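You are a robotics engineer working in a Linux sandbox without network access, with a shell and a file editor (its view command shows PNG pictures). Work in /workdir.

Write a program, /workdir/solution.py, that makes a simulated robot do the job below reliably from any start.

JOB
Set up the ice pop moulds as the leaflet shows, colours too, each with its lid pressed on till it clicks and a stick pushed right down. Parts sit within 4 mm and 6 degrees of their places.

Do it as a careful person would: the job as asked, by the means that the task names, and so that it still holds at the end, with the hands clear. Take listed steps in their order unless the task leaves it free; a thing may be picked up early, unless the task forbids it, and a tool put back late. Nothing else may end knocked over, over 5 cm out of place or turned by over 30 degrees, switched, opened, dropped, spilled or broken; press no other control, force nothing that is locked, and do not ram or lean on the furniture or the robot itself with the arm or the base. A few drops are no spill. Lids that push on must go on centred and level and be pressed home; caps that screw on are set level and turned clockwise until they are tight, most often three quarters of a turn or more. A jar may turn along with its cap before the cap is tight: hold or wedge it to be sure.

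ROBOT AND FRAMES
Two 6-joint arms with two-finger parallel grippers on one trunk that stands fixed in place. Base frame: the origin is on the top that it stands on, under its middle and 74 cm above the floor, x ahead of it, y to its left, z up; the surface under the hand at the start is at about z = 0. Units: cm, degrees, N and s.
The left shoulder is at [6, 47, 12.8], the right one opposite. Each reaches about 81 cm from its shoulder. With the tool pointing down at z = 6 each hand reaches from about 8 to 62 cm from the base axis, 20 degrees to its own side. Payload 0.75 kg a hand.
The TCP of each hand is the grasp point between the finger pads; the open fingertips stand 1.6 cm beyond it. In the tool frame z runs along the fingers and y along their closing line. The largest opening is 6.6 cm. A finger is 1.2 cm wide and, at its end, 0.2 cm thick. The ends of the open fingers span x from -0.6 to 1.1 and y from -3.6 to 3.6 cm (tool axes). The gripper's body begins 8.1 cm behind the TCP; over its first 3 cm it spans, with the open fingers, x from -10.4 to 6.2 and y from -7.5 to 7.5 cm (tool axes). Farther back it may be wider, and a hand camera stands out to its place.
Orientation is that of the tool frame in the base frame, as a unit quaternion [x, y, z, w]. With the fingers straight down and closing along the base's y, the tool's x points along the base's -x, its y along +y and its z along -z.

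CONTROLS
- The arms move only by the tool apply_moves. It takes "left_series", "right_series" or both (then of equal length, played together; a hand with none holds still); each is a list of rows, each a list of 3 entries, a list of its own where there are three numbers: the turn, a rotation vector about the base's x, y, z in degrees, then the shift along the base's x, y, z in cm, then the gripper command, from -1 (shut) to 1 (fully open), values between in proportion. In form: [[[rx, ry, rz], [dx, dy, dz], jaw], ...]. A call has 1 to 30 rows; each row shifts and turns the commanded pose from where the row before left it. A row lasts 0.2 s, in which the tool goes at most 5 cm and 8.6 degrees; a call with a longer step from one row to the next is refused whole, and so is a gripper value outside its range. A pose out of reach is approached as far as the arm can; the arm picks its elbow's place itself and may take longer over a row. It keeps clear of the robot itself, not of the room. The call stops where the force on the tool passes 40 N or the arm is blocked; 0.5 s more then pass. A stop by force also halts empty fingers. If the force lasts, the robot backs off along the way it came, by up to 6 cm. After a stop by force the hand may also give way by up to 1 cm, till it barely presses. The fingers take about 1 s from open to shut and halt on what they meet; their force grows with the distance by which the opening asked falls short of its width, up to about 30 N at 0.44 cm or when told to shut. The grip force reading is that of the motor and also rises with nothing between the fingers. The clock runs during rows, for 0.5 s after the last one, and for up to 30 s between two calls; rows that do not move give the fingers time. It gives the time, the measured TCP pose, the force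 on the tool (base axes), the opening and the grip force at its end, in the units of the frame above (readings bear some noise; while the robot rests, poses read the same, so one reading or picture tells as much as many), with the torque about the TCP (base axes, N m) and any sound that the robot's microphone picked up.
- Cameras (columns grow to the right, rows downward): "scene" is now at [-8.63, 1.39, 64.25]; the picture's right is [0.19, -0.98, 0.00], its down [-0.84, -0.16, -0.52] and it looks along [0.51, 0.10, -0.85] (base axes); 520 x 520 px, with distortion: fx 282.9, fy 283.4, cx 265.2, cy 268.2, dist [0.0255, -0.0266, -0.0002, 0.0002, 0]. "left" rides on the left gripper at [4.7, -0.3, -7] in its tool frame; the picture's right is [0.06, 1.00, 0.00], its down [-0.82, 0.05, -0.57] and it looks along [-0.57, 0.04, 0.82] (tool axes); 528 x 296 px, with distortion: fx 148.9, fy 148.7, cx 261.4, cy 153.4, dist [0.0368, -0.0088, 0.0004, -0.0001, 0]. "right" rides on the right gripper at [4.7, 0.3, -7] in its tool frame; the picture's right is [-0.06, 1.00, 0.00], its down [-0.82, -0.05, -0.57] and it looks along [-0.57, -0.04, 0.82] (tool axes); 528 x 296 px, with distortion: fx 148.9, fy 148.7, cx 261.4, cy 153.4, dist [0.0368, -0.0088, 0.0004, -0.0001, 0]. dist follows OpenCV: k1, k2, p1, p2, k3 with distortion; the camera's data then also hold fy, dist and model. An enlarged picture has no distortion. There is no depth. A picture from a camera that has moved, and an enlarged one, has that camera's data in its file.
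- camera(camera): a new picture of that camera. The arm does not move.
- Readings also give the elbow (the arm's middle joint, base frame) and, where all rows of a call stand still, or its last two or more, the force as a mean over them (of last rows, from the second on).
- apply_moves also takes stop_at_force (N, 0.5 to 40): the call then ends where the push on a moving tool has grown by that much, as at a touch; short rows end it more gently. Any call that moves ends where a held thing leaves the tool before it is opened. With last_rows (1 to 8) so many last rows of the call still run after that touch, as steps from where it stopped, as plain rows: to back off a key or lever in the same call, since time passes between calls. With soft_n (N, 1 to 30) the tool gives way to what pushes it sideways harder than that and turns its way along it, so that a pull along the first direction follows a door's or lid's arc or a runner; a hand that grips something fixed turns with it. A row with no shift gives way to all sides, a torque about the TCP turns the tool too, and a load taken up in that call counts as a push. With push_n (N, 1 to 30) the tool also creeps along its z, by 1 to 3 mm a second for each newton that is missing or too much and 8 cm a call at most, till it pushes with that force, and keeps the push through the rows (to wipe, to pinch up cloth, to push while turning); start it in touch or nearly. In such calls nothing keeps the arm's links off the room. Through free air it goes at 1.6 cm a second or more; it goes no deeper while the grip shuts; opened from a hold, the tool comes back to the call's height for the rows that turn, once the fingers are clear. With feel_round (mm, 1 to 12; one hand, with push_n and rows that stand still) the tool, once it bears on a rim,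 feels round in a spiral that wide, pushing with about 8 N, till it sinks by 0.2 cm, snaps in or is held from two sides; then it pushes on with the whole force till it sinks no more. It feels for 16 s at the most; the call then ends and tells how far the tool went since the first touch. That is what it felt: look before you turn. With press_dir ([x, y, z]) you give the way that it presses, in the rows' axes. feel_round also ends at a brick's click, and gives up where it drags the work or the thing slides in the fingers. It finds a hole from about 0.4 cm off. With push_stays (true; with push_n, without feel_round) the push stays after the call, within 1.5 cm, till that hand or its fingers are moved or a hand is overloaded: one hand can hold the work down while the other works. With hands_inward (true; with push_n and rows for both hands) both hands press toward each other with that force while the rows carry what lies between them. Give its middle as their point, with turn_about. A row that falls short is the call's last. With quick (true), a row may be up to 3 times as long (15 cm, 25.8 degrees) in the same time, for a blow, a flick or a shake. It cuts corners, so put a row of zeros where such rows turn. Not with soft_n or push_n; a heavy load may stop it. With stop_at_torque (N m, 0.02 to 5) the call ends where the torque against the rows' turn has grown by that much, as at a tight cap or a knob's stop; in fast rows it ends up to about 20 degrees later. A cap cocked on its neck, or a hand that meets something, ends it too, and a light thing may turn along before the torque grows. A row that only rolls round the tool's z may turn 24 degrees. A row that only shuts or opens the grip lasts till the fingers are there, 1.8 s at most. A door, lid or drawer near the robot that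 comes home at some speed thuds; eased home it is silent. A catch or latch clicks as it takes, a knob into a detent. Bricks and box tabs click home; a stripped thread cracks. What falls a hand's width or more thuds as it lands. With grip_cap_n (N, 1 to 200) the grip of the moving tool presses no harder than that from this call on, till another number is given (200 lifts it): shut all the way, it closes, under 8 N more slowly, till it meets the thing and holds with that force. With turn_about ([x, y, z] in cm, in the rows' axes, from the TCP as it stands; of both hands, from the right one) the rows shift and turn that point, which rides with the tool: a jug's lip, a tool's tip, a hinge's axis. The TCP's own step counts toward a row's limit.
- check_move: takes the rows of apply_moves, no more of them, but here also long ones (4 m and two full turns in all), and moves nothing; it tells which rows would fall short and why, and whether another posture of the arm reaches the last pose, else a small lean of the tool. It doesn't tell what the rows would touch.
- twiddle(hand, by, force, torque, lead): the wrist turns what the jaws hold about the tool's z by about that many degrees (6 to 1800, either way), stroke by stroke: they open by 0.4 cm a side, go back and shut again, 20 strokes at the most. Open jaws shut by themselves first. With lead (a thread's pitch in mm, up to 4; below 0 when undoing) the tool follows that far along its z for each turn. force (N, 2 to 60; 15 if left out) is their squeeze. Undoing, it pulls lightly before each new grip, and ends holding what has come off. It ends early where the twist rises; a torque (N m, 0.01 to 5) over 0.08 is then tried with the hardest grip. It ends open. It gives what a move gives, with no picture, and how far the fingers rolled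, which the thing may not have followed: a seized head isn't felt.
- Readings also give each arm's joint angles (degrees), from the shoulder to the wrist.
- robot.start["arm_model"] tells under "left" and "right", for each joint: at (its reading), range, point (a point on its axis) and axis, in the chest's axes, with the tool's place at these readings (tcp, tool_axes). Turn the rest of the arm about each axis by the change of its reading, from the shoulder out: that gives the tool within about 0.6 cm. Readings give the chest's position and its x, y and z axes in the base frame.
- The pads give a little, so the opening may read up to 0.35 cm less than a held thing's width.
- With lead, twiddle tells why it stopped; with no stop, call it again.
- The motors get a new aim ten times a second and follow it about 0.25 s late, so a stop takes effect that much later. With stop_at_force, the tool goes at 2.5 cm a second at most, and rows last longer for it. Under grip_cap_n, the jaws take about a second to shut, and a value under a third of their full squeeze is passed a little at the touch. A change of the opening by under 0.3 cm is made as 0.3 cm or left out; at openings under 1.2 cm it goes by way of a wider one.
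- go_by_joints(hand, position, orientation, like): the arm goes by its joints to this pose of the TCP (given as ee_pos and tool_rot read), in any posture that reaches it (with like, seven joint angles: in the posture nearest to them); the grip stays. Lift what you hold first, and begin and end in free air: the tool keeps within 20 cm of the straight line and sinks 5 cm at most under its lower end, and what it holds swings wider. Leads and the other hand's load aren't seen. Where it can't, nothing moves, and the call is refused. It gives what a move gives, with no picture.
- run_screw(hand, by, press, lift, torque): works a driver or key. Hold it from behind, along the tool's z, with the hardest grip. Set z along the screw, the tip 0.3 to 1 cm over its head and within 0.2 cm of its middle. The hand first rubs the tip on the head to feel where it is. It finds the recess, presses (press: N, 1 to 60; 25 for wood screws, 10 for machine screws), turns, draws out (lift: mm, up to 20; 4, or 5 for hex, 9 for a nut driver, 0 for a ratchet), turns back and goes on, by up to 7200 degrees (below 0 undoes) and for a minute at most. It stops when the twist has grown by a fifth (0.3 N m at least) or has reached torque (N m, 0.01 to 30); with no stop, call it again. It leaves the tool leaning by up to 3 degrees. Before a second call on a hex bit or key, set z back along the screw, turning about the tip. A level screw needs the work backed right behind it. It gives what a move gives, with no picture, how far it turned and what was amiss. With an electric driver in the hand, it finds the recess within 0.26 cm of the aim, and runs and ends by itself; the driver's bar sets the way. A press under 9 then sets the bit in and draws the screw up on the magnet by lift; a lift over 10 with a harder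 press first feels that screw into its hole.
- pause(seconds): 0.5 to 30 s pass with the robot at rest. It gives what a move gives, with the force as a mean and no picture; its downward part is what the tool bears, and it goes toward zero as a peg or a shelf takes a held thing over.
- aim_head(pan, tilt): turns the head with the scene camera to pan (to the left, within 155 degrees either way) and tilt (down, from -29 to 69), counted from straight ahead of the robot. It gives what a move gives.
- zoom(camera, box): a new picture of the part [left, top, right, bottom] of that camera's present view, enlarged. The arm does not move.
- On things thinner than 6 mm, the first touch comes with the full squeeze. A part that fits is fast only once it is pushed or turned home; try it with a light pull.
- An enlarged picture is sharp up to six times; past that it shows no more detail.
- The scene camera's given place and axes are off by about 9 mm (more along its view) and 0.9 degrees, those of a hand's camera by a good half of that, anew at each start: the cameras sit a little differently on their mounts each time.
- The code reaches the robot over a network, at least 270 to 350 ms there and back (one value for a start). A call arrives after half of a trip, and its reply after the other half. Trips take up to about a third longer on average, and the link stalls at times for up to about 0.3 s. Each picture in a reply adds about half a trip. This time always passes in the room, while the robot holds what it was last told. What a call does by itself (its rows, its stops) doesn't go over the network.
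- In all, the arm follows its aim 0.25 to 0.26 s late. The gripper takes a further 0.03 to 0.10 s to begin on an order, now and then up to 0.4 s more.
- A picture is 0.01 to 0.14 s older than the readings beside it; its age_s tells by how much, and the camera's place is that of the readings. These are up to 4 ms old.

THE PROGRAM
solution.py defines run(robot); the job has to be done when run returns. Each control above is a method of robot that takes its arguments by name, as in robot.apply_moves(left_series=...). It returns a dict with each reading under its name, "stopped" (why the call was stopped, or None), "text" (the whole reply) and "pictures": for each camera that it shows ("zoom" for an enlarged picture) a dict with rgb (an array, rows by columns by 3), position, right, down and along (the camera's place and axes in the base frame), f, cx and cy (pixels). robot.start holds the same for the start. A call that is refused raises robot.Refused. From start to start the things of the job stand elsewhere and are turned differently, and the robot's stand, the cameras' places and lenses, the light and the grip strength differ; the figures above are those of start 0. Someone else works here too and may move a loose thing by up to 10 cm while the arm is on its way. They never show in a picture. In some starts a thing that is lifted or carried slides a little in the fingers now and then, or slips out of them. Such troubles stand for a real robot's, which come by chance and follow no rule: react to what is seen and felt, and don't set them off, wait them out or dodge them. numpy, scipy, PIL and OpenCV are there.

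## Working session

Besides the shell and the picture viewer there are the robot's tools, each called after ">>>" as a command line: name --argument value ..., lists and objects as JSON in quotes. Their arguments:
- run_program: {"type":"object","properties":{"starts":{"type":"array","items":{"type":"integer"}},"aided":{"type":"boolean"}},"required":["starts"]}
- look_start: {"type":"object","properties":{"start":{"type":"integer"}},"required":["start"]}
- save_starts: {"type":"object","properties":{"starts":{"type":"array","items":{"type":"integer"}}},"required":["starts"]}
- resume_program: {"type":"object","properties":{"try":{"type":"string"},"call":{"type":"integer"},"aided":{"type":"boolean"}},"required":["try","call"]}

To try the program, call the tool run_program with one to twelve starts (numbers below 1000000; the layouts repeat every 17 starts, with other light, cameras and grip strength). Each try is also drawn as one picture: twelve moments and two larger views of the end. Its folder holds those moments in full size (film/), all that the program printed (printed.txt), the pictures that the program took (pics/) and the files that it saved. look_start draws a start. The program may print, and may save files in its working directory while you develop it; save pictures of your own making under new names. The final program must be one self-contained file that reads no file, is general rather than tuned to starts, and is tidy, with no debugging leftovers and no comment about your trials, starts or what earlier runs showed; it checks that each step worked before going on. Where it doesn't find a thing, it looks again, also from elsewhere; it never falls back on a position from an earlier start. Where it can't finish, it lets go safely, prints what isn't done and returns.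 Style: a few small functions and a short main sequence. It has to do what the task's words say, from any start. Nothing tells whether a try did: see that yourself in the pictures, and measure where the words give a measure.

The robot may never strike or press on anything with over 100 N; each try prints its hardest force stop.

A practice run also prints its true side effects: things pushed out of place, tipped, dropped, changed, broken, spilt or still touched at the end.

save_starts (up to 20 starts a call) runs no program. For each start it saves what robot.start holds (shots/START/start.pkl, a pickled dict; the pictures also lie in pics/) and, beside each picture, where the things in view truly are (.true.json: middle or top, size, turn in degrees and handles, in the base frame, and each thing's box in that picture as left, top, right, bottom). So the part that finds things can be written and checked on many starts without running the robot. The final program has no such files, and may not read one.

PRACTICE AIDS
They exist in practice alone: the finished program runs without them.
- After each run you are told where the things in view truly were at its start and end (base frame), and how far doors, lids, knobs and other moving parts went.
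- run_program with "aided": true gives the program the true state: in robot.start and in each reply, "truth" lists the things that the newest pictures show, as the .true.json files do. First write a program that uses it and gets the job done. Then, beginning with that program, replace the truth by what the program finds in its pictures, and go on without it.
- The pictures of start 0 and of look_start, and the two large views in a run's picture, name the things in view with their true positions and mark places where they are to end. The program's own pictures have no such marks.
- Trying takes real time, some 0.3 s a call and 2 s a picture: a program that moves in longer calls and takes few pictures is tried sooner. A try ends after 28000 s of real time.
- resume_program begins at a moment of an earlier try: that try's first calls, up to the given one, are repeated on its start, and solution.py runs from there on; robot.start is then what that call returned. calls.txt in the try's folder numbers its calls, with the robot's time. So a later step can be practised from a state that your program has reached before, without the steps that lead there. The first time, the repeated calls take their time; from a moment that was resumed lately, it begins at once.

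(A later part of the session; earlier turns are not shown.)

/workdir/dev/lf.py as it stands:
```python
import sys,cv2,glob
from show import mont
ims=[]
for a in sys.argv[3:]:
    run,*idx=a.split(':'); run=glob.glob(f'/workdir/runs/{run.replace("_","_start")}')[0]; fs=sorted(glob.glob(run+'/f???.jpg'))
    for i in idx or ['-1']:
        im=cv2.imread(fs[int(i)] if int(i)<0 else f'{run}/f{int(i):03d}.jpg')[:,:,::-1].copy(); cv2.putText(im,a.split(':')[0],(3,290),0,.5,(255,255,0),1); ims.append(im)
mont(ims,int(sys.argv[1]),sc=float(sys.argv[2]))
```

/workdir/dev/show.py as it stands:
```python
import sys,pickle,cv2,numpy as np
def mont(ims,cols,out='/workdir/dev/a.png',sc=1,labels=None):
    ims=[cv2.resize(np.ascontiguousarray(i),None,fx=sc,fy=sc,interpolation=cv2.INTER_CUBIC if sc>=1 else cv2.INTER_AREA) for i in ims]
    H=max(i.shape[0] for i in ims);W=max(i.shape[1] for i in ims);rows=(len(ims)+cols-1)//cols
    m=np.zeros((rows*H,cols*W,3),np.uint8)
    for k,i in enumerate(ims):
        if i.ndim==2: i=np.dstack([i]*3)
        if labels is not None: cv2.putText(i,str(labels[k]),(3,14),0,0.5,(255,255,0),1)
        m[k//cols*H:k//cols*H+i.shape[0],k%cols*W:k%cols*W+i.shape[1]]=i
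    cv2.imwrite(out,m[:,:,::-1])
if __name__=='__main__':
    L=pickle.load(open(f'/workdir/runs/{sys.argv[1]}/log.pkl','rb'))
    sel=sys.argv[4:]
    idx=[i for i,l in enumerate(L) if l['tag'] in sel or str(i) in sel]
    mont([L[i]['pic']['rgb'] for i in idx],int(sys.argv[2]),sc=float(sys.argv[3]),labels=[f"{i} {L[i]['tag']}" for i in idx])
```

>>> run_program --starts '[104,108,112,102,103,3]' --aided true

```text
start 104: the program ran to its end; ended at 1113 s after 603 calls; force stops 0; side effects: pm stick0 is still touched; picture: runs/021_start104/film.png
truly, at the start (base frame, cm): ice pop mould stand middle [16.1, 11.8, 3.1], turned 89.0 degrees; mould holder middle [53.9, -2.5, 1.2], turned -180.0 degrees; pink ice pop mould middle [23.9, 29.4, 3.6], turned 79.0 degrees; yellow ice pop mould middle [28.2, 15.8, 3.6], turned -91.0 degrees; green ice pop mould middle [42.9, 28.0, 3.6], turned 32.0 degrees; green ice pop mould middle [29.8, 33.1, 3.6], turned -20.0 degrees; pink ice pop mould middle [31.2, 43.4, 3.6], turned -57.0 degrees; yellow ice pop mould middle [39.3, 11.9, 3.6], turned -115.0 degrees; ice pop stick middle [45.3, -18.1, 6.3], turned -59.0 degrees; ice pop stick middle [47.2, -20.9, 6.3], turned -59.0 degrees; ice pop stick middle [48.9, -23.9, 6.3], turned -59.0 degrees; ice pop stick middle [50.5, -26.9, 6.3], turned -59.0 degrees; ice pop stick middle [52.4, -29.7, 6.3], turned -59.0 degrees; ice pop stick middle [54.1, -32.7, 6.3], turned -59.0 degrees; mould lid middle [21.5, -6.3, 1.1], turned 115.0 degrees; mould lid middle [26.4, -22.8, 1.1], turned 70.0 degrees
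truly, at the end (base frame, cm): ice pop mould stand middle [16.1, 11.8, 3.1], turned 89.0 degrees; mould holder middle [16.1, 11.9, 6.2], turned -91.0 degrees; pink ice pop mould middle [19.5, 18.6, 4.4], turned -91.0 degrees; yellow ice pop mould middle [12.5, 5.0, 4.4], turned 89.0 degrees; green ice pop mould middle [19.4, 4.9, 4.4], turned -91.0 degrees; green ice pop mould middle [12.7, 18.7, 4.4], turned -91.0 degrees; pink ice pop mould middle [12.7, 11.8, 4.4], turned -91.0 degrees; yellow ice pop mould middle [19.5, 11.7, 4.4], turned 89.0 degrees; ice pop stick middle [12.6, 4.4, 18.3], turned -89.0 degrees; ice pop stick middle [22.7, -4.5, 0.1], turned 154.0 degrees; ice pop stick middle [34.2, -2.9, 0.1], turned -162.0 degrees; ice pop stick middle [27.1, 5.1, 0.2], turned 2.0 degrees; ice pop stick middle [28.3, -5.1, 0.1], turned -178.0 degrees; ice pop stick middle [28.0, 7.3, 0.1], turned 2.0 degrees; mould lid middle [12.7, 18.7, 8.5], turned 88.0 degrees; mould lid middle [19.4, 4.9, 8.5], turned 89.0 degrees
c270 Trying again: the fingers missed the white lid.
c433 Trying again: the wood stick is not in the fingers as it was.
c467 Trying again: the wood stick is not in the fingers as it was.
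c500 Trying again: the wood stick is not in the fingers as it was.
c533 Trying again: the wood stick is not in the fingers as it was.
c566 Trying again: the wood stick is not in the fingers as it was.
c598 Trying again: the wood stick is not in the fingers as it was.
c600 TROUBLE KeyboardInterrupt()

start 108: the program ran to its end; ended at 952 s after 555 calls; force stops 0; side effects: none; picture: runs/021_start108/film.png
truly, at the start (base frame, cm): ice pop mould stand middle [29.9, 18.8, 3.1], turned -131.0 degrees; mould holder middle [57.4, 9.2, 1.2], turned -10.0 degrees; pink ice pop mould middle [18.1, 65.8, 3.6], turned 25.0 degrees; yellow ice pop mould middle [23.8, 42.0, 3.6], turned 97.0 degrees; green ice pop mould middle [30.6, 43.8, 3.6], turned 126.0 degrees; green ice pop mould middle [37.7, 44.3, 3.6], turned -162.0 degrees; pink ice pop mould middle [31.9, 50.4, 3.6], turned -83.0 degrees; yellow ice pop mould middle [39.6, 37.6, 3.6], turned -10.0 degrees; ice pop stick middle [51.8, -4.5, 6.3], turned -96.0 degrees; ice pop stick middle [51.7, -7.9, 6.3], turned -96.0 degrees; ice pop stick middle [51.3, -11.2, 6.3], turned -96.0 degrees; ice pop stick middle [50.7, -14.6, 6.3], turned -96.0 degrees; ice pop stick middle [50.6, -18.0, 6.3], turned -96.0 degrees; ice pop stick middle [50.2, -21.4, 6.3], turned -96.0 degrees; mould lid middle [14.7, -5.5, 1.1], turned -108.0 degrees; mould lid middle [20.8, -9.5, 1.1], turned -116.0 degrees
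truly, at the end (base frame, cm): ice pop mould stand middle [29.9, 18.8, 3.1], turned -131.0 degrees; mould holder middle [30.0, 18.8, 6.2], turned -131.0 degrees; pink ice pop mould middle [18.1, 65.8, 3.6], turned 25.0 degrees; yellow ice pop mould middle [23.0, 15.9, 4.4], turned -131.0 degrees; green ice pop mould middle [28.0, 11.4, 4.4], turned -131.0 degrees; green ice pop mould middle [13.3, 4.5, 3.6], turned -45.0 degrees; pink ice pop mould middle [37.2, 21.7, 4.4], turned 49.0 degrees; yellow ice pop mould middle [32.5, 16.7, 4.4], turned 49.0 degrees; ice pop stick middle [51.8, -4.5, 6.3], turned -96.0 degrees; ice pop stick middle [51.7, -7.9, 6.3], turned -96.0 degrees; ice pop stick middle [51.3, -11.2, 6.3], turned -96.0 degrees; ice pop stick middle [50.7, -14.6, 6.3], turned -96.0 degrees; ice pop stick middle [50.6, -18.0, 6.3], turned -96.0 degrees; ice pop stick middle [50.2, -21.4, 6.3], turned -96.0 degrees; mould lid middle [14.7, -5.5, 1.1], turned -108.0 degrees; mould lid middle [20.8, -9.5, 1.1], turned -116.0 degrees
c154 Trying again: the green mould does not go into its place.
c258 Trying again: the green mould does not go into its place.
c412 Trying again: no pink mould is to be seen.
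c447 Trying again: no pink mould is to be seen.
c482 Trying again: no pink mould is to be seen.
c516 Trying again: no pink mould is to be seen.
c550 Trying again: no pink mould is to be seen.
c552 TROUBLE KeyboardInterrupt()

start 112: the program ran to its end; ended at 1269 s after 710 calls; force stops 0; side effects: none; picture: runs/021_start112/film.png
truly, at the start (base frame, cm): ice pop mould stand middle [20.7, 7.2, 3.1], turned 45.0 degrees; mould holder middle [48.8, 10.0, 1.2], turned -90.0 degrees; pink ice pop mould middle [27.5, 44.7, 3.6], turned -105.0 degrees; yellow ice pop mould middle [25.6, 25.6, 3.6], turned -88.0 degrees; green ice pop mould middle [19.7, 38.3, 3.6], turned -70.0 degrees; green ice pop mould middle [30.6, 36.5, 3.6], turned 2.0 degrees; pink ice pop mould middle [41.2, 49.7, 3.6], turned -64.0 degrees; yellow ice pop mould middle [33.0, 26.1, 3.6], turned -173.0 degrees; ice pop stick middle [42.2, -7.6, 6.3], turned -56.0 degrees; ice pop stick middle [44.2, -10.3, 6.3], turned -56.0 degrees; ice pop stick middle [46.1, -13.1, 6.3], turned -56.0 degrees; ice pop stick middle [47.8, -16.1, 6.3], turned -56.0 degrees; ice pop stick middle [49.9, -18.8, 6.3], turned -56.0 degrees; ice pop stick middle [51.8, -21.6, 6.3], turned -56.0 degrees; mould lid middle [19.3, -12.5, 1.1], turned -122.0 degrees; mould lid middle [27.3, -24.3, 1.1], turned -82.0 degrees
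truly, at the end (base frame, cm): ice pop mould stand middle [20.7, 7.2, 3.1], turned 45.0 degrees; mould holder middle [20.7, 7.2, 6.2], turned -135.0 degrees; pink ice pop mould middle [27.9, 9.6, 4.4], turned 45.0 degrees; yellow ice pop mould middle [23.0, 4.8, 4.4], turned 45.0 degrees; green ice pop mould middle [23.2, 14.5, 4.4], turned 44.0 degrees; green ice pop mould middle [18.2, -0.1, 4.4], turned -135.0 degrees; pink ice pop mould middle [18.3, 9.5, 4.4], turned -135.0 degrees; yellow ice pop mould middle [13.5, 4.7, 4.4], turned 45.0 degrees; ice pop stick middle [18.2, -0.2, 6.9], turned -135.0 degrees; ice pop stick middle [13.5, 4.7, 6.9], turned -135.0 degrees; ice pop stick middle [23.0, 4.8, 6.9], turned -135.0 degrees; ice pop stick middle [18.3, 9.5, 6.9], turned -135.0 degrees; ice pop stick middle [23.1, 14.5, 6.9], turned -136.0 degrees; ice pop stick middle [27.9, 9.5, 6.9], turned -135.0 degrees; mould lid middle [23.2, 14.5, 8.5], turned 44.0 degrees; mould lid middle [27.9, 9.6, 8.5], turned -135.0 degrees
c187 Trying again: the yellow mould is not in the fingers as it was.
c347 Trying again: the white lid is not where it was.
c463 Trying again: the wood stick is not where it was.
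c477 Trying again: the wood stick is not where it was.
c491 Trying again: the wood stick is not where it was.
c710 DONE

start 102: the program ran to its end; ended at 1094 s after 609 calls; force stops 0; side effects: none; picture: runs/021_start102/film.png
truly, at the start (base frame, cm): ice pop mould stand middle [25.3, 9.3, 3.1], turned -88.0 degrees; mould holder middle [44.2, 13.5, 1.2], turned -98.0 degrees; pink ice pop mould middle [26.5, 52.2, 3.6], turned -77.0 degrees; yellow ice pop mould middle [10.5, 16.1, 3.6], turned 154.0 degrees; green ice pop mould middle [13.6, 24.5, 3.6], turned 94.0 degrees; green ice pop mould middle [20.3, 39.3, 3.6], turned -44.0 degrees; pink ice pop mould middle [46.8, 34.3, 3.6], turned 71.0 degrees; yellow ice pop mould middle [24.6, 26.2, 3.6], turned 37.0 degrees; ice pop stick middle [39.1, -15.6, 6.3], turned -67.0 degrees; ice pop stick middle [40.7, -18.6, 6.3], turned -67.0 degrees; ice pop stick middle [42.0, -21.7, 6.3], turned -67.0 degrees; ice pop stick middle [43.1, -25.0, 6.3], turned -67.0 degrees; ice pop stick middle [44.7, -28.0, 6.3], turned -67.0 degrees; ice pop stick middle [46.0, -31.1, 6.3], turned -67.0 degrees; mould lid middle [17.6, -9.1, 1.1], turned 109.0 degrees; mould lid middle [12.7, -17.8, 1.1], turned -112.0 degrees
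truly, at the end (base frame, cm): ice pop mould stand middle [25.3, 9.3, 3.1], turned -88.0 degrees; mould holder middle [25.3, 9.3, 6.2], turned 92.0 degrees; pink ice pop mould middle [28.3, 16.4, 4.4], turned 92.0 degrees; yellow ice pop mould middle [22.2, 2.4, 4.4], turned -87.0 degrees; green ice pop mould middle [21.6, 16.0, 4.4], turned 93.0 degrees; green ice pop mould middle [29.1, 2.8, 4.4], turned 93.0 degrees; pink ice pop mould middle [22.0, 9.2, 4.4], turned -88.0 degrees; yellow ice pop mould middle [28.8, 9.4, 4.4], turned 93.0 degrees; ice pop stick middle [22.3, 2.4, 6.9], turned -88.0 degrees; ice pop stick middle [29.1, 2.8, 6.9], turned -87.0 degrees; ice pop stick middle [22.0, 9.2, 6.9], turned -89.0 degrees; ice pop stick middle [28.8, 9.4, 6.9], turned -86.0 degrees; ice pop stick middle [21.6, 16.0, 6.9], turned -88.0 degrees; ice pop stick middle [28.3, 16.4, 6.9], turned 92.0 degrees; mould lid middle [28.3, 16.4, 8.5], turned -88.0 degrees; mould lid middle [29.1, 2.8, 8.5], turned -87.0 degrees
c609 DONE

start 103: the program ran to its end; ended at 1421 s after 843 calls; force stops 0; side effects: none; picture: runs/021_start103/film.png
truly, at the start (base frame, cm): ice pop mould stand middle [28.8, 9.2, 3.1], turned 78.0 degrees; mould holder middle [49.9, 0.1, 1.2], turned -89.0 degrees; pink ice pop mould middle [23.1, 36.5, 3.6], turned -106.0 degrees; yellow ice pop mould middle [22.6, 26.2, 3.6], turned -103.0 degrees; green ice pop mould middle [30.2, 36.5, 3.6], turned 157.0 degrees; green ice pop mould middle [43.3, 40.7, 3.6], turned -17.0 degrees; pink ice pop mould middle [22.2, 50.0, 3.6], turned 172.0 degrees; yellow ice pop mould middle [40.6, 30.0, 3.6], turned -1.0 degrees; ice pop stick middle [49.6, -17.5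, 6.3], turned -84.0 degrees; ice pop stick middle [50.2, -20.9, 6.3], turned -84.0 degrees; ice pop stick middle [50.6, -24.3, 6.3], turned -84.0 degrees; ice pop stick middle [50.7, -27.7, 6.3], turned -84.0 degrees; ice pop stick middle [51.3, -31.0, 6.3], turned -84.0 degrees; ice pop stick middle [51.6, -34.4, 6.3], turned -84.0 degrees; mould lid middle [26.4, -9.2, 1.1], turned -85.0 degrees; mould lid middle [18.0, -18.4, 1.1], turned -118.0 degrees
truly, at the end (base frame, cm): ice pop mould stand middle [28.8, 9.2, 3.1], turned 78.0 degrees; mould holder middle [28.8, 9.3, 6.2], turned -102.0 degrees; pink ice pop mould middle [33.4, 15.3, 4.4], turned 78.0 degrees; yellow ice pop mould middle [32.2, 8.5, 4.4], turned 77.0 degrees; green ice pop mould middle [30.6, 1.8, 4.4], turned -102.0 degrees; green ice pop mould middle [26.9, 16.6, 4.4], turned 78.0 degrees; pink ice pop mould middle [25.4, 9.9, 4.4], turned -102.0 degrees; yellow ice pop mould middle [24.0, 3.4, 4.4], turned -102.0 degrees; ice pop stick middle [23.9, 3.3, 6.9], turned -101.0 degrees; ice pop stick middle [30.5, 1.7, 6.9], turned -102.0 degrees; ice pop stick middle [25.4, 9.8, 6.9], turned -102.0 degrees; ice pop stick middle [32.1, 8.4, 6.9], turned -102.0 degrees; ice pop stick middle [26.8, 16.6, 6.9], turned -101.0 degrees; ice pop stick middle [33.4, 15.4, 6.9], turned 78.0 degrees; mould lid middle [33.4, 15.3, 8.5], turned 78.0 degrees; mould lid middle [32.2, 8.5, 8.5], turned -102.0 degrees
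c64 Trying again: the blue holder is not where it was.
c151 Trying again: the yellow mould is not in the fingers as it was.
c206 Trying again: the yellow mould is not in the fingers as it was.
c251 Trying again: the yellow mould is not in the fingers as it was.
c296 Trying again: the yellow mould is not in the fingers as it was.
c843 DONE

start 3: the program ran to its end; ended at 1193 s after 683 calls; force stops 0; side effects: none; picture: runs/021_start3/film.png
truly, at the start (base frame, cm): ice pop mould stand middle [21.3, 5.0, 3.1], turned -90.0 degrees; mould holder middle [40.7, 3.8, 1.2], turned -104.0 degrees; pink ice pop mould middle [19.5, 37.7, 3.6], turned -80.0 degrees; yellow ice pop mould middle [6.3, 23.2, 3.6], turned 95.0 degrees; green ice pop mould middle [22.4, 28.9, 3.6], turned -99.0 degrees; green ice pop mould middle [27.7, 35.9, 3.6], turned 55.0 degrees; pink ice pop mould middle [29.5, 47.0, 3.6], turned -9.0 degrees; yellow ice pop mould middle [32.4, 22.7, 3.6], turned 117.0 degrees; ice pop stick middle [37.3, -16.5, 6.3], turned -100.0 degrees; ice pop stick middle [36.9, -19.9, 6.3], turned -100.0 degrees; ice pop stick middle [36.3, -23.2, 6.3], turned -100.0 degrees; ice pop stick middle [35.4, -26.5, 6.3], turned -100.0 degrees; ice pop stick middle [35.1, -29.9, 6.3], turned -100.0 degrees; ice pop stick middle [34.5, -33.3, 6.3], turned -100.0 degrees; mould lid middle [9.3, -10.7, 1.1], turned -121.0 degrees; mould lid middle [10.9, -21.1, 1.1], turned -100.0 degrees
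truly, at the end (base frame, cm): ice pop mould stand middle [21.3, 4.9, 3.1], turned -90.0 degrees; mould holder middle [21.3, 4.8, 6.2], turned 90.0 degrees; pink ice pop mould middle [24.6, 11.8, 4.4], turned 90.0 degrees; yellow ice pop mould middle [17.9, -2.1, 4.4], turned 90.0 degrees; green ice pop mould middle [24.7, -2.0, 4.4], turned 90.0 degrees; green ice pop mould middle [17.9, 11.7, 4.4], turned -90.0 degrees; pink ice pop mould middle [17.9, 4.9, 4.4], turned -90.0 degrees; yellow ice pop mould middle [24.8, 4.9, 4.4], turned 91.0 degrees; ice pop stick middle [17.9, -2.1, 6.9], turned -90.0 degrees; ice pop stick middle [24.7, -2.1, 6.9], turned 89.0 degrees; ice pop stick middle [24.8, 4.8, 6.9], turned -89.0 degrees; mould lid middle [24.6, 11.8, 8.5], turned 91.0 degrees; mould lid middle [17.9, 11.7, 8.5], turned -90.0 degrees; mould lid middle [24.7, -2.0, 8.5], turned 90.0 degrees; mould lid middle [17.9, -2.1, 8.5], turned 90.0 degrees; mould lid middle [17.9, 4.9, 8.5], turned -90.0 degrees
c91 Trying again: the blue holder does not sit in its place.
c117 Trying again: the blue holder is not where it was.
c144 Trying again: the blue holder is not where it was.
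c683 DONE
```

```bash
cd /workdir; grep -n "" runs/021_start104/dbg.txt | sed -n '/CARRY wood/,$p' | head -90
```

```text
284:CARRY wood stick c 416 t 769.7
285:plan wood stick right 3.16 0.2 0.16 white lid
286:   fit#117 c419 stickx1 ok 0.96 n 133 tries 1 [ 0.18  0.13 -0.    0.78 -0.5  -0.43]
287:   fit#118 c421 stickx1 ok 0.92 n 140 tries 1 [ 0.   -0.02 -0.    0.17 -0.05 -0.18]
288:   width 0.08 [ 2.1 -0.2  0.3] [ 0.08  0.12  0.22 -0.4   0.11 -0.12]
289:   fit#119 c429 stickx1 ok 0.87 n 114 tries 1 [-0.   -0.02 -0.01 -0.25 -0.91 -0.08]
290:   fit#120 c432 holderx14 ok 0.94 n 386 tries 1 [-0.04 -0.01  0.06 -0.03 -0.01 -0.02]
291:   fit#121 c432 lidx1 ok 1.00 n 74 tries 1 [ 0.    0.    0.   -0.   -0.   -0.04]
292:   fit#122 c433 lidx1 ok 1.00 n 101 tries 1 [ 0.09 -0.02  0.    0.    0.    0.  ]
293:   fit#123 c433 stickx1 FAILED 0.35 n 66 tries 25 [-0. -0. -0. -0.  0. -0.]
294:Trying again: the wood stick is not in the fingers as it was.
295:   fit#124 c438 stickx1 ok 0.98 n 128 tries 1 [ 0.01 -0.02 -0.06 -0.39  0.52 -0.13]
296:   still there wood stick 0.0 126
297:   still there wood stick 0.85 125
298:   still there wood stick 0.85 124
299:   still there wood stick 0.88 120
300:   still there wood stick 0.85 118
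301:   still there wood stick 0.82 117
302:   stock {'holder': 1, 'leaflet': 1, 'stand': 1, 'mould': 6, 'lid': 6, 'rack': 1, 'stick': 5} missing []
303:CARRY wood stick c 453 t 831.6
304:plan wood stick right 3.16 0.2 0.16 white lid
305:   fit#125 c455 stickx1 ok 0.99 n 137 tries 1 [ 0.22  0.18 -0.    0.74 -0.5  -0.46]
306:   fit#126 c457 stickx1 ok 0.94 n 145 tries 1 [-0.    0.02 -0.    0.07 -0.18 -0.18]
307:   width 0.08 [-1.8 -0.7  1.6] [ 0.07  0.07  0.32 -0.43  0.2  -0.03]
308:   fit#127 c463 stickx1 ok 0.80 n 110 tries 25 [-0.01 -0.02 -0.04 -0.28  0.02 -0.04]
309:   fit#128 c466 holderx14 ok 0.95 n 383 tries 1 [-0.03  0.01  0.02 -0.02 -0.   -0.01]
310:   fit#129 c466 lidx1 ok 0.99 n 71 tries 1 [ 0. -0.  0.  0. -0. -0.]
311:   fit#130 c467 lidx1 ok 0.98 n 96 tries 1 [ 0.12 -0.02  0.    0.    0.    0.  ]
312:   fit#131 c467 stickx1 FAILED 0.45 n 85 tries 25 [ 0.  0.  0. -0.  0.  0.]
313:Trying again: the wood stick is not in the fingers as it was.
314:   fit#132 c472 stickx1 ok 0.66 n 76 tries 25 [ 0.01 -0.02 -0.02 -0.31 -0.12 -0.  ]
315:   still there wood stick 0.0 125
316:   still there wood stick 0.78 124
317:   still there wood stick 0.83 120
318:   still there wood stick 0.91 119
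319:   still there wood stick 0.79 117
320:   stock {'holder': 1, 'leaflet': 1, 'stand': 1, 'mould': 6, 'lid': 6, 'rack': 1, 'stick': 4} missing []
321:CARRY wood stick c 485 t 890.7
322:plan wood stick right 3.16 0.2 0.16 white lid
323:   fit#133 c487 stickx1 ok 0.94 n 130 tries 1 [ 0.18  0.32 -0.   -0.35 -0.36 -0.65]
324:   fit#134 c489 stickx1 ok 0.94 n 153 tries 1 [ 0.   -0.   -0.    0.06 -0.08 -0.27]
325:   width 0.08 [-1.  -0.9  2.8] [-0.02  0.03  0.24 -0.39 -0.33 -0.04]
326:   fit#135 c496 stickx1 ok 0.81 n 95 tries 7 [-0.22 -0.03  0.21  1.16 -5.1   1.59]
327:   fit#136 c499 holderx14 ok 0.95 n 373 tries 1 [ 0.02  0.02  0.01 -0.01  0.    0.03]
328:   fit#137 c499 lidx1 ok 0.97 n 70 tries 1 [ 0.   -0.    0.   -0.   -0.   -0.01]
329:   fit#138 c500 lidx1 ok 1.00 n 115 tries 1 [ 0.1  -0.05  0.    0.    0.   -0.  ]
330:   fit#139 c500 stickx1 FAILED 0.46 n 77 tries 25 [ 0.  0. -0.  0.  0.  0.]
331:Trying again: the wood stick is not in the fingers as it was.
332:   fit#140 c505 stickx1 FAILED 0.52 n 51 tries 25 [ 0. -0.  0. -0. -0.  0.]
333:   !! c 507 stopped in row 6 (right hand): the force on the tool changed by as much as was asked; the commanded pose now l None
334:   still there wood stick 0.07 123
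335:   still there wood stick 0.82 119
336:   still there wood stick 0.9 119
337:   still there wood stick 0.77 117
338:   stock {'holder': 1, 'leaflet': 1, 'stand': 1, 'mould': 6, 'lid': 6, 'rack': 1, 'stick': 3} missing []
339:CARRY wood stick c 517 t 953.1
340:plan wood stick right 3.16 0.2 0.16 white lid
341:   fit#141 c519 stickx1 ok 0.94 n 132 tries 1 [ 0.19  0.31 -0.   -0.29 -0.32 -0.51]
342:   fit#142 c521 stickx1 ok 0.94 n 153 tries 1 [ 0.02  0.02 -0.    0.05 -0.03 -0.19]
343:   width 0.08 [0.5 0.4 4.3] [-0.03 -0.01  0.13 -0.24 -0.06 -0.28]
344:   fit#143 c529 stickx1 ok 0.91 n 106 tries 7 [-0.19 -0.03  0.23  1.08 -5.13  1.56]
345:   fit#144 c532 holderx14 ok 0.95 n 395 tries 1 [ 0.02 -0.02 -0.   -0.01 -0.    0.01]
346:   fit#145 c532 lidx1 ok 1.00 n 83 tries 1 [-0.   -0.    0.    0.   -0.   -0.01]
347:   fit#146 c533 lidx1 ok 1.00 n 127 tries 1 [ 0.09 -0.03  0.   -0.    0.   -0.  ]
348:   fit#147 c533 stickx1 FAILED 0.48 n 83 tries 25 [ 0.  0. -0. -0.  0. -0.]
349:Trying again: the wood stick is not in the fingers as it was.
350:   fit#148 c538 stickx1 ok 0.61 n 80 tries 25 [ 0.38  0.23  0.1  -0.56  5.67  1.87]
351:   still there wood stick 0.0 125
352:   still there wood stick 0.78 118
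353:   still there wood stick 0.84 116
354:   stock {'holder': 1, 'leaflet': 1, 'stand': 1, 'mould': 6, 'lid': 6, 'rack': 1, 'stick': 2} missing []
355:CARRY wood stick c 550 t 1016.9
356:plan wood stick right 3.16 0.2 0.16 white lid
357:   fit#149 c553 stickx1 ok 0.97 n 135 tries 1 [ 0.2   0.34 -0.   -0.27 -0.34 -0.61]
358:   fit#150 c555 stickx1 ok 0.92 n 146 tries 1 [ 0.02  0.01 -0.    0.05 -0.01 -0.21]
359:   width 0.08 [-0.6 -0.2  3.2] [-0.    0.05  0.14  0.01 -0.18 -0.04]
360:   fit#151 c562 stickx1 ok 0.75 n 86 tries 25 [ 0.   -0.03 -0.01  0.19 -0.3  -0.03]
361:   fit#152 c565 holderx14 ok 0.93 n 390 tries 1 [-0.    0.   -0.02 -0.01  0.   -0.03]
362:   fit#153 c565 lidx1 ok 0.99 n 71 tries 1 [-0.    0.    0.   -0.   -0.    0.01]
363:   fit#154 c566 lidx1 ok 0.99 n 100 tries 1 [ 0.09 -0.03  0.    0.    0.    0.  ]
364:   fit#155 c566 stickx1 FAILED 0.34 n 64 tries 25 [ 0.  0. -0. -0. -0.  0.]
365:Trying again: the wood stick is not in the fingers as it was.
366:   fit#156 c571 stickx1 FAILED 0.35 n 41 tries 25 [ 0. -0.  0. -0.  0. -0.]
367:   still there wood stick 0.0 126
368:   still there wood stick 0.78 117
369:   stock {'holder': 1, 'leaflet': 1, 'stand': 1, 'mould': 6, 'lid': 6, 'rack': 1, 'stick': 1} missing []
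370:CARRY wood stick c 581 t 1075.7
371:plan wood stick right 3.16 0.2 0.16 white lid
372:   fit#157 c584 stickx1 ok 0.95 n 135 tries 1 [ 0.22  0.39 -0.   -0.37 -0.28 -0.54]
373:   fit#158 c586 stickx1 ok 0.91 n 146 tries 1 [-0.01  0.01 -0.01 -0.   -0.22 -0.19]
```

View /workdir/runs/021_start104/film.png

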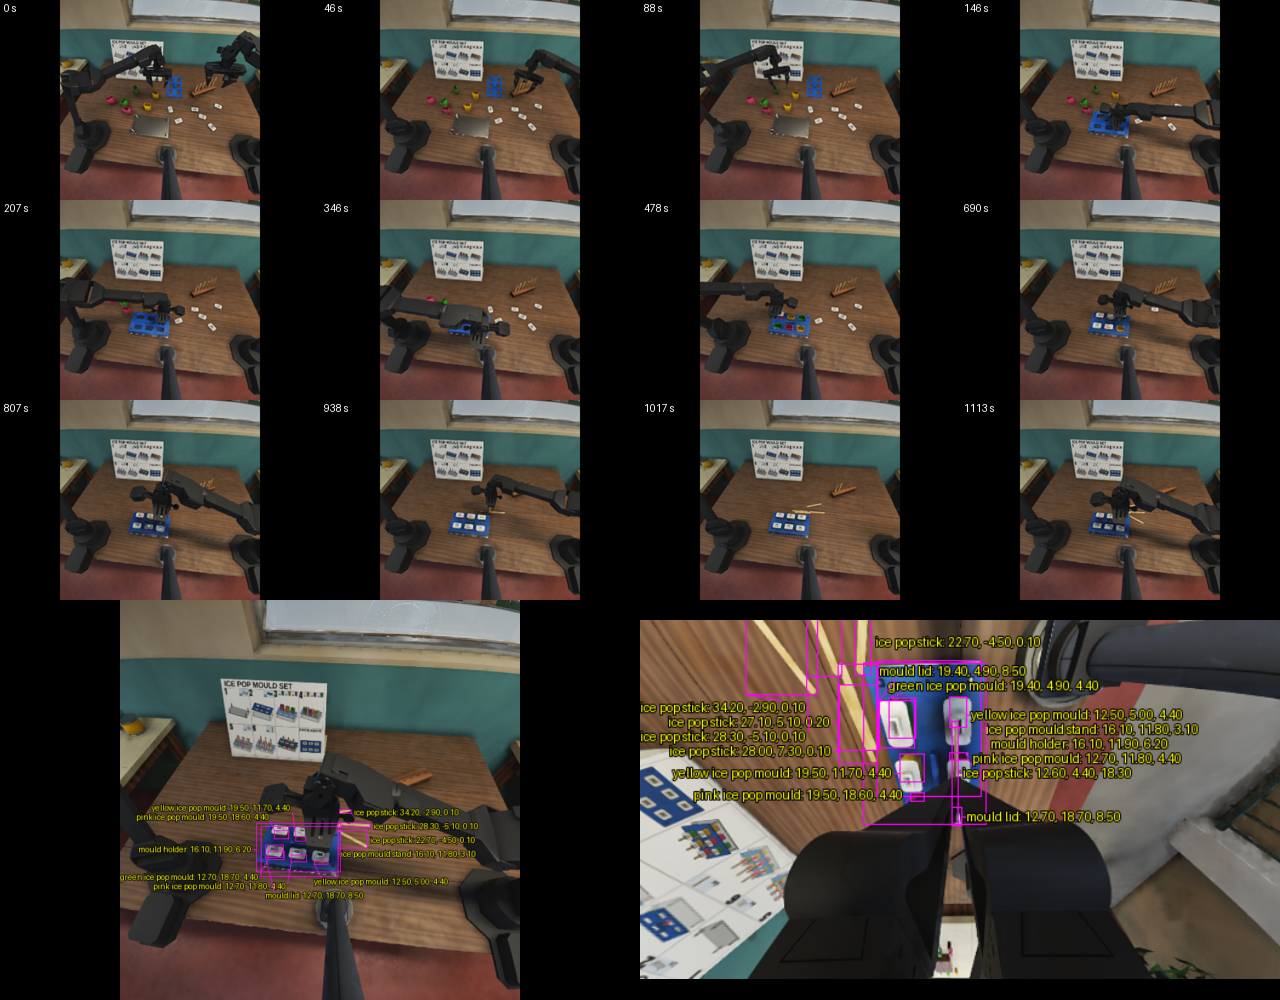

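```bash
cd /workdir/dev; python3 lf.py 2 1.0 021_104:119:123:131:139:147:155:135:143
```

```text
(no output)
```

View /workdir/dev/a.png

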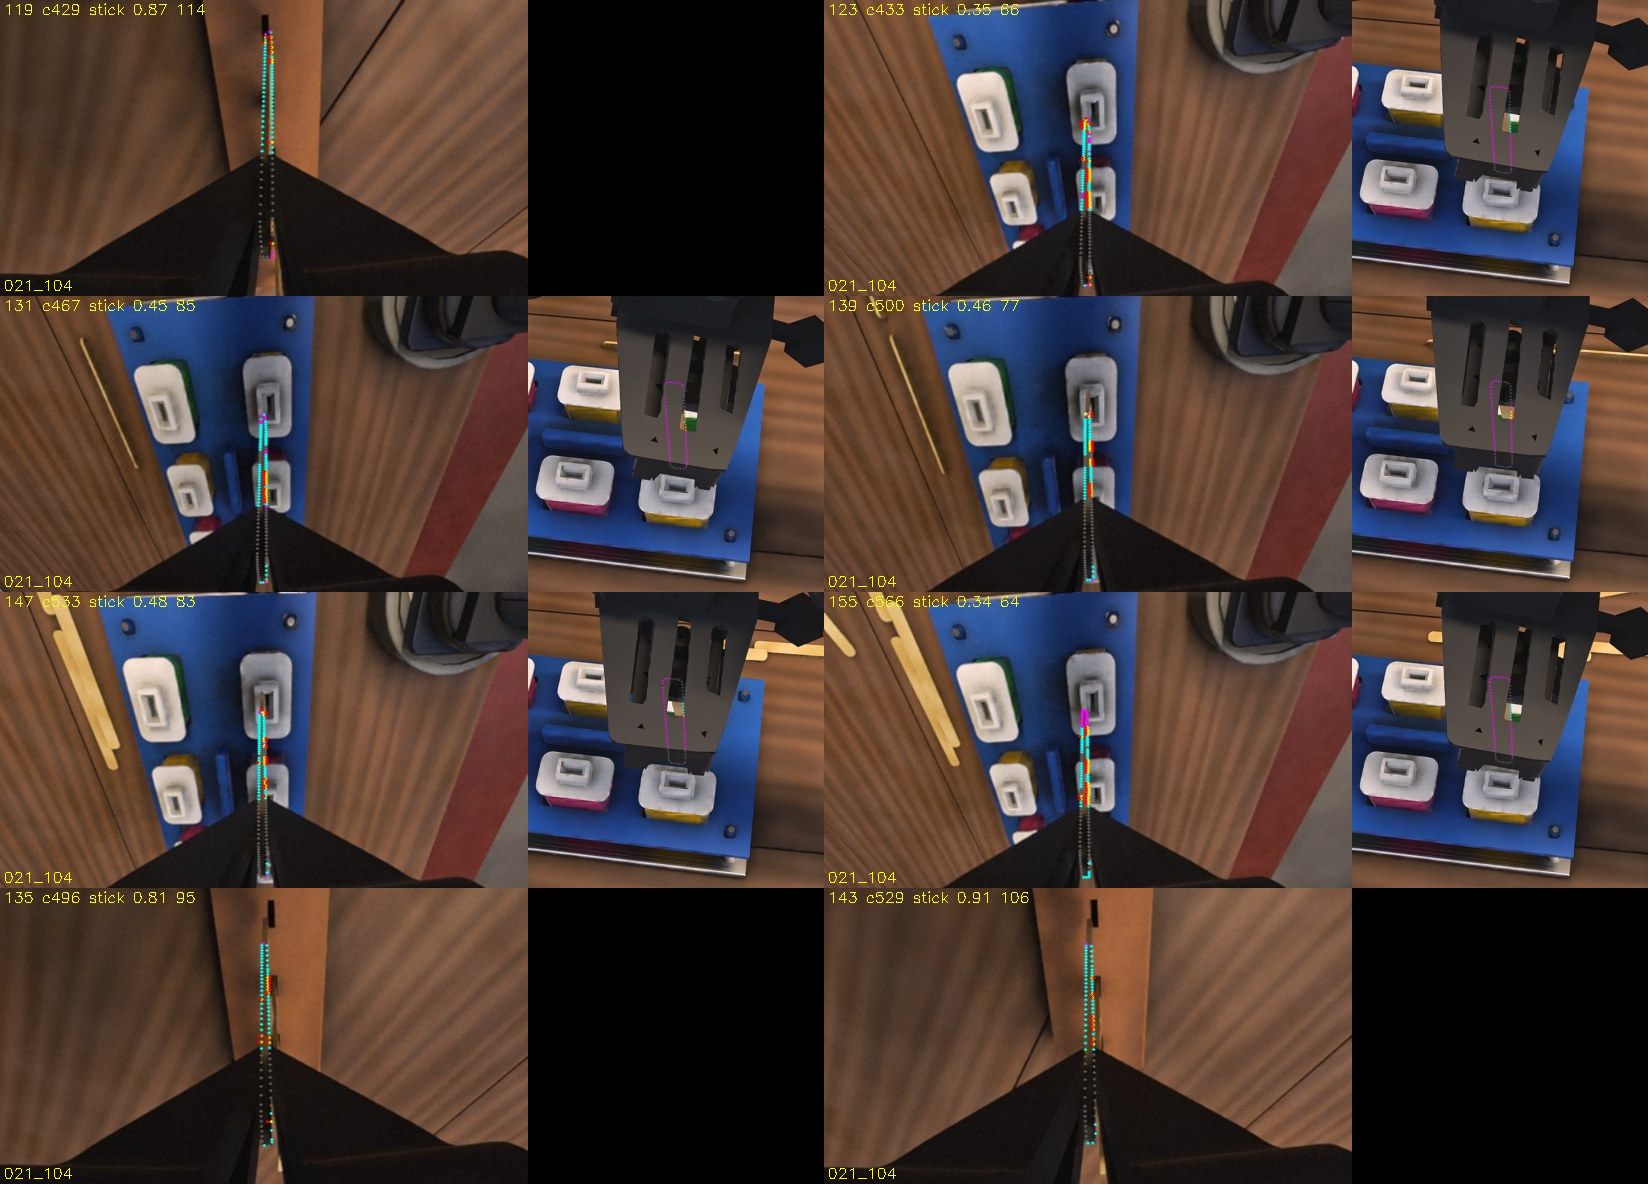

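```bash
cd /workdir; for r in 108 3; do echo == $r; grep -B22 -A3 "^Trying" runs/021_start$r/dbg.txt | grep -v "still there" | cut -c1-170 | head -100; done
```

```text
== 108
   down 3.0999999999999996 False [-0.07 -0.3   4.36 -0.49  0.04  0.12] [-1.3  2.4 -1.1]
   fit#15 c126 mouldx1 ok 0.71 n 128 tries 25 [-0.02  0.02 -0.02 -0.08  1.65 -0.16]
   fit#16 c128 holderx2 ok 0.96 n 149 tries 1 [-0.01 -0.01  0.02 -0.01 -0.01  0.01]
   fit#17 c130 holderx2 ok 0.96 n 146 tries 1 [-0.   -0.   -0.01 -0.01 -0.01  0.01]
   over [-0.01  0.06  5.23  0.12  0.   -0.1 ]
   !! c 132 stopped in row 7 (left hand): the force on the tool changed by as much as was asked; the commanded pose now li None
   !! c 133 stopped in row 5 (left hand): the force on the tool changed by as much as was asked; the commanded pose now li None
   down 3.0999999999999996 False [ 0.01 -0.1   4.31 -0.25  0.04 -0.3 ] [-1.   0.6 -0.1]
   fit#18 c136 mouldx1 ok 0.78 n 142 tries 1 [-0.04 -0.   -0.03 -0.08  1.98 -0.24]
   fit#19 c138 holderx2 ok 0.97 n 151 tries 1 [ 0.    0.02 -0.03 -0.   -0.01  0.04]
   fit#20 c140 holderx2 ok 0.93 n 147 tries 1 [-0.01 -0.01  0.01 -0.01 -0.01 -0.01]
   over [-0.03  0.04  5.07 -0.31  0.03 -0.04]
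   !! c 142 stopped in row 7 (left hand): the force on the tool changed by as much as was asked; the commanded pose now li None
   !! c 143 stopped in row 5 (left hand): the force on the tool changed by as much as was asked; the commanded pose now li None
   down 3.0999999999999996 False [ 0.17 -0.07  4.26 -0.1   0.17 -0.19] [-0.6  0.1  0. ]
   fit#21 c146 mouldx1 ok 0.73 n 120 tries 25 [-0.09  0.   -0.02  0.28  3.55 -0.04]
   fit#22 c148 holderx2 ok 0.97 n 157 tries 1 [ 0.04 -0.04  0.02 -0.01 -0.02 -0.03]
   fit#23 c150 holderx2 ok 0.96 n 160 tries 1 [-0.04  0.02  0.   -0.01 -0.01 -0.  ]
   over [ 0.03 -0.01  4.96  0.1  -0.05  0.03]
   !! c 152 stopped in row 6 (left hand): the force on the tool changed by as much as was asked; the commanded pose now li None
   !! c 153 stopped in row 4 (left hand): the force on the tool changed by as much as was asked; the commanded pose now li None
   down 3.0999999999999996 False [-0.11 -0.34  4.34 -0.36  0.3  -0.02] [-0.9  1.2 -0.3]
Trying again: the green mould does not go into its place.
   fit#24 c160 mouldx1 ok 0.81 n 136 tries 1 [ 0.03 -0.   -0.03 -0.29  0.58 -0.11]
--
   down 3.0999999999999996 False [ 0.07 -0.    4.28 -0.02 -0.06 -0.06] [-0.3  0.4  0.4]
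   fit#31 c227 mouldx1 ok 0.65 n 120 tries 25 [ 0.01  0.01 -0.02  0.1   1.14 -0.05]
   fit#32 c229 holderx2 ok 0.97 n 149 tries 1 [ 0.01  0.    0.01 -0.01 -0.01  0.03]
   fit#33 c231 holderx2 ok 0.97 n 149 tries 1 [ 0.01  0.01 -0.02 -0.   -0.01  0.01]
   over [ 0.01 -0.02  4.84 -0.12  0.32  0.13]
   !! c 235 stopped in row 6 (left hand): the force on the tool changed by as much as was asked; the commanded pose now li None
   !! c 236 stopped in row 6 (left hand): the force on the tool changed by as much as was asked; the commanded pose now li None
   down 3.0999999999999996 False [ 0.17 -0.07  4.29  0.02 -0.15  0.08] [ 0.5 -0.8  0.3]
   fit#34 c239 mouldx1 ok 0.73 n 138 tries 25 [-0.04  0.   -0.03  0.11  2.11 -0.09]
   fit#35 c241 holderx2 ok 0.96 n 152 tries 1 [-0.04  0.04 -0.   -0.01 -0.01  0.06]
   fit#36 c243 holderx2 ok 0.96 n 149 tries 1 [ 0.02  0.02  0.01 -0.01 -0.    0.02]
   over [ 0.01  0.06  5.13  0.02 -0.06 -0.04]
   !! c 245 stopped in row 7 (left hand): the force on the tool changed by as much as was asked; the commanded pose now li None
   !! c 246 stopped in row 5 (left hand): the force on the tool changed by as much as was asked; the commanded pose now li None
   down 3.0999999999999996 False [-0.06 -0.44  4.3  -0.75  0.2   0.17] [-1.1  1.3 -1. ]
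   fit#37 c249 mouldx1 ok 0.75 n 141 tries 25 [-0.03 -0.    0.02  0.08  0.55 -0.12]
   fit#38 c251 holderx2 ok 0.97 n 149 tries 1 [ 0.01 -0.05  0.01 -0.01 -0.01 -0.1 ]
   fit#39 c253 holderx2 ok 0.92 n 144 tries 1 [-0.01 -0.02  0.   -0.01 -0.01  0.02]
   over [ 0.   -0.09  4.95 -0.07 -0.02  0.03]
   !! c 256 stopped in row 6 (left hand): the force on the tool changed by as much as was asked; the commanded pose now li None
   !! c 257 stopped in row 4 (left hand): the force on the tool changed by as much as was asked; the commanded pose now li None
   down 3.0999999999999996 False [-0.11 -0.17  4.27 -0.22  0.17 -0.01] [-1.1  2.5 -1. ]
Trying again: the green mould does not go into its place.
   fit#40 c263 mouldx1 ok 0.73 n 147 tries 25 [-0.04  0.01 -0.04 -0.43  2.91  0.22]
--
   down 0.3 True [ 0.01 -0.05  0.24 -0.34  0.02 -0.08] [-1.2 -1.   0.7]
   home [ 0.01 -0.09 -0.16 -0.4  -0.1  -0.05]
   fit#63 c386 holderx4 ok 0.93 n 174 tries 1 [-0.04 -0.01 -0.01 -0.   -0.01  0.02]
   fit#64 c386 mouldx1 ok 0.96 n 132 tries 1 [-0.12  0.06 -0.06 -0.18 -0.27 -0.11]
   inspect True [-0.12  0.06 -0.06 -0.18 -0.27 -0.11]
CARRY yellow mould c 386 t 687.4
plan yellow mould left 0.0 2.6 0.0 blue holder
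   fit#65 c389 mouldx1 ok 0.99 n 148 tries 1 [ 0.05  0.18 -0.07  0.09 -0.05 -0.13]
   fit#66 c391 mouldx1 ok 1.00 n 211 tries 1 [ 0.01 -0.01 -0.03  0.09 -0.02  0.12]
   width 2.45 [ 2.2 -0.9  0.8] [-0.12  0.08  0.11 -0.05 -0.11 -0.14]
   fit#67 c396 mouldx1 ok 0.90 n 180 tries 1 [-0.16  0.03 -0.01  0.25 -0.13 -0.08]
   fit#68 c398 mouldx1 ok 0.80 n 143 tries 1 [-0.01 -0.   -0.    0.04  0.04 -0.08]
   fit#69 c400 holderx5 ok 0.72 n 196 tries 13 [0.03 0.05 0.03 0.01 0.   0.01]
   fit#70 c402 holderx5 ok 0.79 n 178 tries 1 [ 0.04 -0.04 -0.12 -0.01  0.    0.  ]
   over [-0.02  0.04  4.99  0.06 -0.05  0.33]
   down 3.0999999999999996 True [ 0.02 -0.16  3.1  -0.47  0.17 -0.39] [-0.7  0.2  0.6]
   down 2.3 True [ 0.1   0.03  2.4   0.19 -0.06 -0.19] [-0.5 -0.5  1.3]
   down 0.3 True [ 0.1  -0.02  0.25  0.17 -0.12  0.04] [-0.1 -0.3  0.1]
   home [ 0.05 -0.03 -0.05  0.17 -0.13  0.18]
   fit#71 c412 holderx5 ok 0.81 n 127 tries 1 [-0.    0.02 -0.04 -0.01 -0.01  0.11]
   fit#72 c412 mouldx1 ok 0.94 n 129 tries 1 [-0.09  0.06 -0.02 -0.19 -0.21 -0.03]
   inspect True [-0.09  0.06 -0.02 -0.19 -0.21 -0.03]
Trying again: no pink mould is to be seen.
   stock {'holder': 1, 'leaflet': 1, 'stand': 1, 'mould': 5, 'lid': 6, 'rack': 1, 'stick': 6} missing [('mould', 'pink', 2)]
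Trying again: no pink mould is to be seen.
   stock {'holder': 1, 'leaflet': 1, 'stand': 1, 'mould': 5, 'lid': 6, 'rack': 1, 'stick': 6} missing [('mould', 'pink', 2)]
Trying again: no pink mould is to be seen.
   stock {'holder': 1, 'leaflet': 1, 'stand': 1, 'mould': 5, 'lid': 6, 'rack': 1, 'stick': 6} missing [('mould', 'pink', 2)]
Trying again: no pink mould is to be seen.
   stock {'holder': 1, 'leaflet': 1, 'stand': 1, 'mould': 5, 'lid': 6, 'rack': 1, 'stick': 6} missing [('mould', 'pink', 2)]
Trying again: no pink mould is to be seen.
TROUBLE KeyboardInterrupt()
cpu 23.994463652
== 3
[['pink', 'yellow', 'green'], ['green', 'pink', 'yellow']]
right 9 [ 1.01 -0.03  0.09 -3.58  1.12  2.55  0.04 -0.52  0.03 -0.16  0.11  0.09  0.03  0.89 -0.02  0.03  0.1   0.31] 0.31339902770943656
   fit#1 c42 fingersx1 ok 0.82 n 41 tries 1 [ 0.19  0.06  0.07  0.   -0.   -0.  ]
   fingers [0.19 0.06 0.07]
left 9 [ 0.25  0.11 -0.08 -0.72 -0.02  1.54  0.49 -0.22  0.59  0.03  0.07  0.02 -0.13  0.71  0.04 -0.    0.05  0.06] 0.27354821960297226
   fit#2 c61 fingersx1 ok 0.73 n 40 tries 25 [ 0.27 -0.05  0.04  0.    0.   -0.01]
   fingers [ 0.27 -0.05  0.04]
CARRY blue holder c 61 t 104.3
plan blue holder right 0.0 0.8 0.0 steel stand
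   fit#3 c65 holderx1 ok 0.99 n 174 tries 1 [-0.01  0.08  0.06  0.03 -0.05  0.02]
   fit#4 c67 holderx1 ok 0.98 n 196 tries 1 [ 0.03  0.01 -0.01  0.02 -0.01 -0.04]
   width 0.74 [ 0.6  1.7 -0.5] [-0.23 -0.19 -0.2   0.2  -0.4  -0.05]
   fit#5 c75 holderx1 ok 0.97 n 121 tries 1 [-0.   -0.01  0.01 -0.09 -0.44  0.16]
   fit#6 c78 holderx1 ok 1.00 n 127 tries 1 [ 0.   -0.01  0.   -0.11 -0.02  0.02]
   fit#7 c81 holderx1 ok 1.00 n 129 tries 1 [-0.   -0.    0.   -0.03 -0.01 -0.01]
   over [ 0.03  0.12  1.5   0.03 -0.06 -0.15]
   !! c 84 stopped in row 7 (right hand): the force on the tool changed by as much as was asked; the commanded pose now l None
   home [-0.16  0.2  -0.1   0.04 -3.22 -0.41]
   fit#8 c91 holderx1 FAILED 0.55 n 106 tries 25 [ 0. -0.  0.  0. -0. -0.]
   inspect False [-0.17  0.22 -0.1   0.04 -3.22 -0.41]
Trying again: the blue holder does not sit in its place.
   stock {'holder': 1, 'leaflet': 1, 'stand': 1, 'mould': 6, 'lid': 6, 'rack': 1, 'stick': 6} missing []
CARRY blue holder c 115 t 183.2
plan blue holder left 0.17 0.8 0.0 steel stand
   fit#9 c117 holderx1 FAILED 0.47 n 82 tries 25 [ 0. -0.  0.  0. -0. -0.]
Trying again: the blue holder is not where it was.
   stock {'holder': 1, 'leaflet': 1, 'stand': 1, 'mould': 6, 'lid': 6, 'rack': 1, 'stick': 6} missing []
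CARRY blue holder c 141 t 208.1
plan blue holder left 0.29 0.8 0.0 steel stand
   fit#10 c144 holderx1 FAILED 0.55 n 111 tries 25 [ 0. -0.  0.  0. -0. -0.]
Trying again: the blue holder is not where it was.
```

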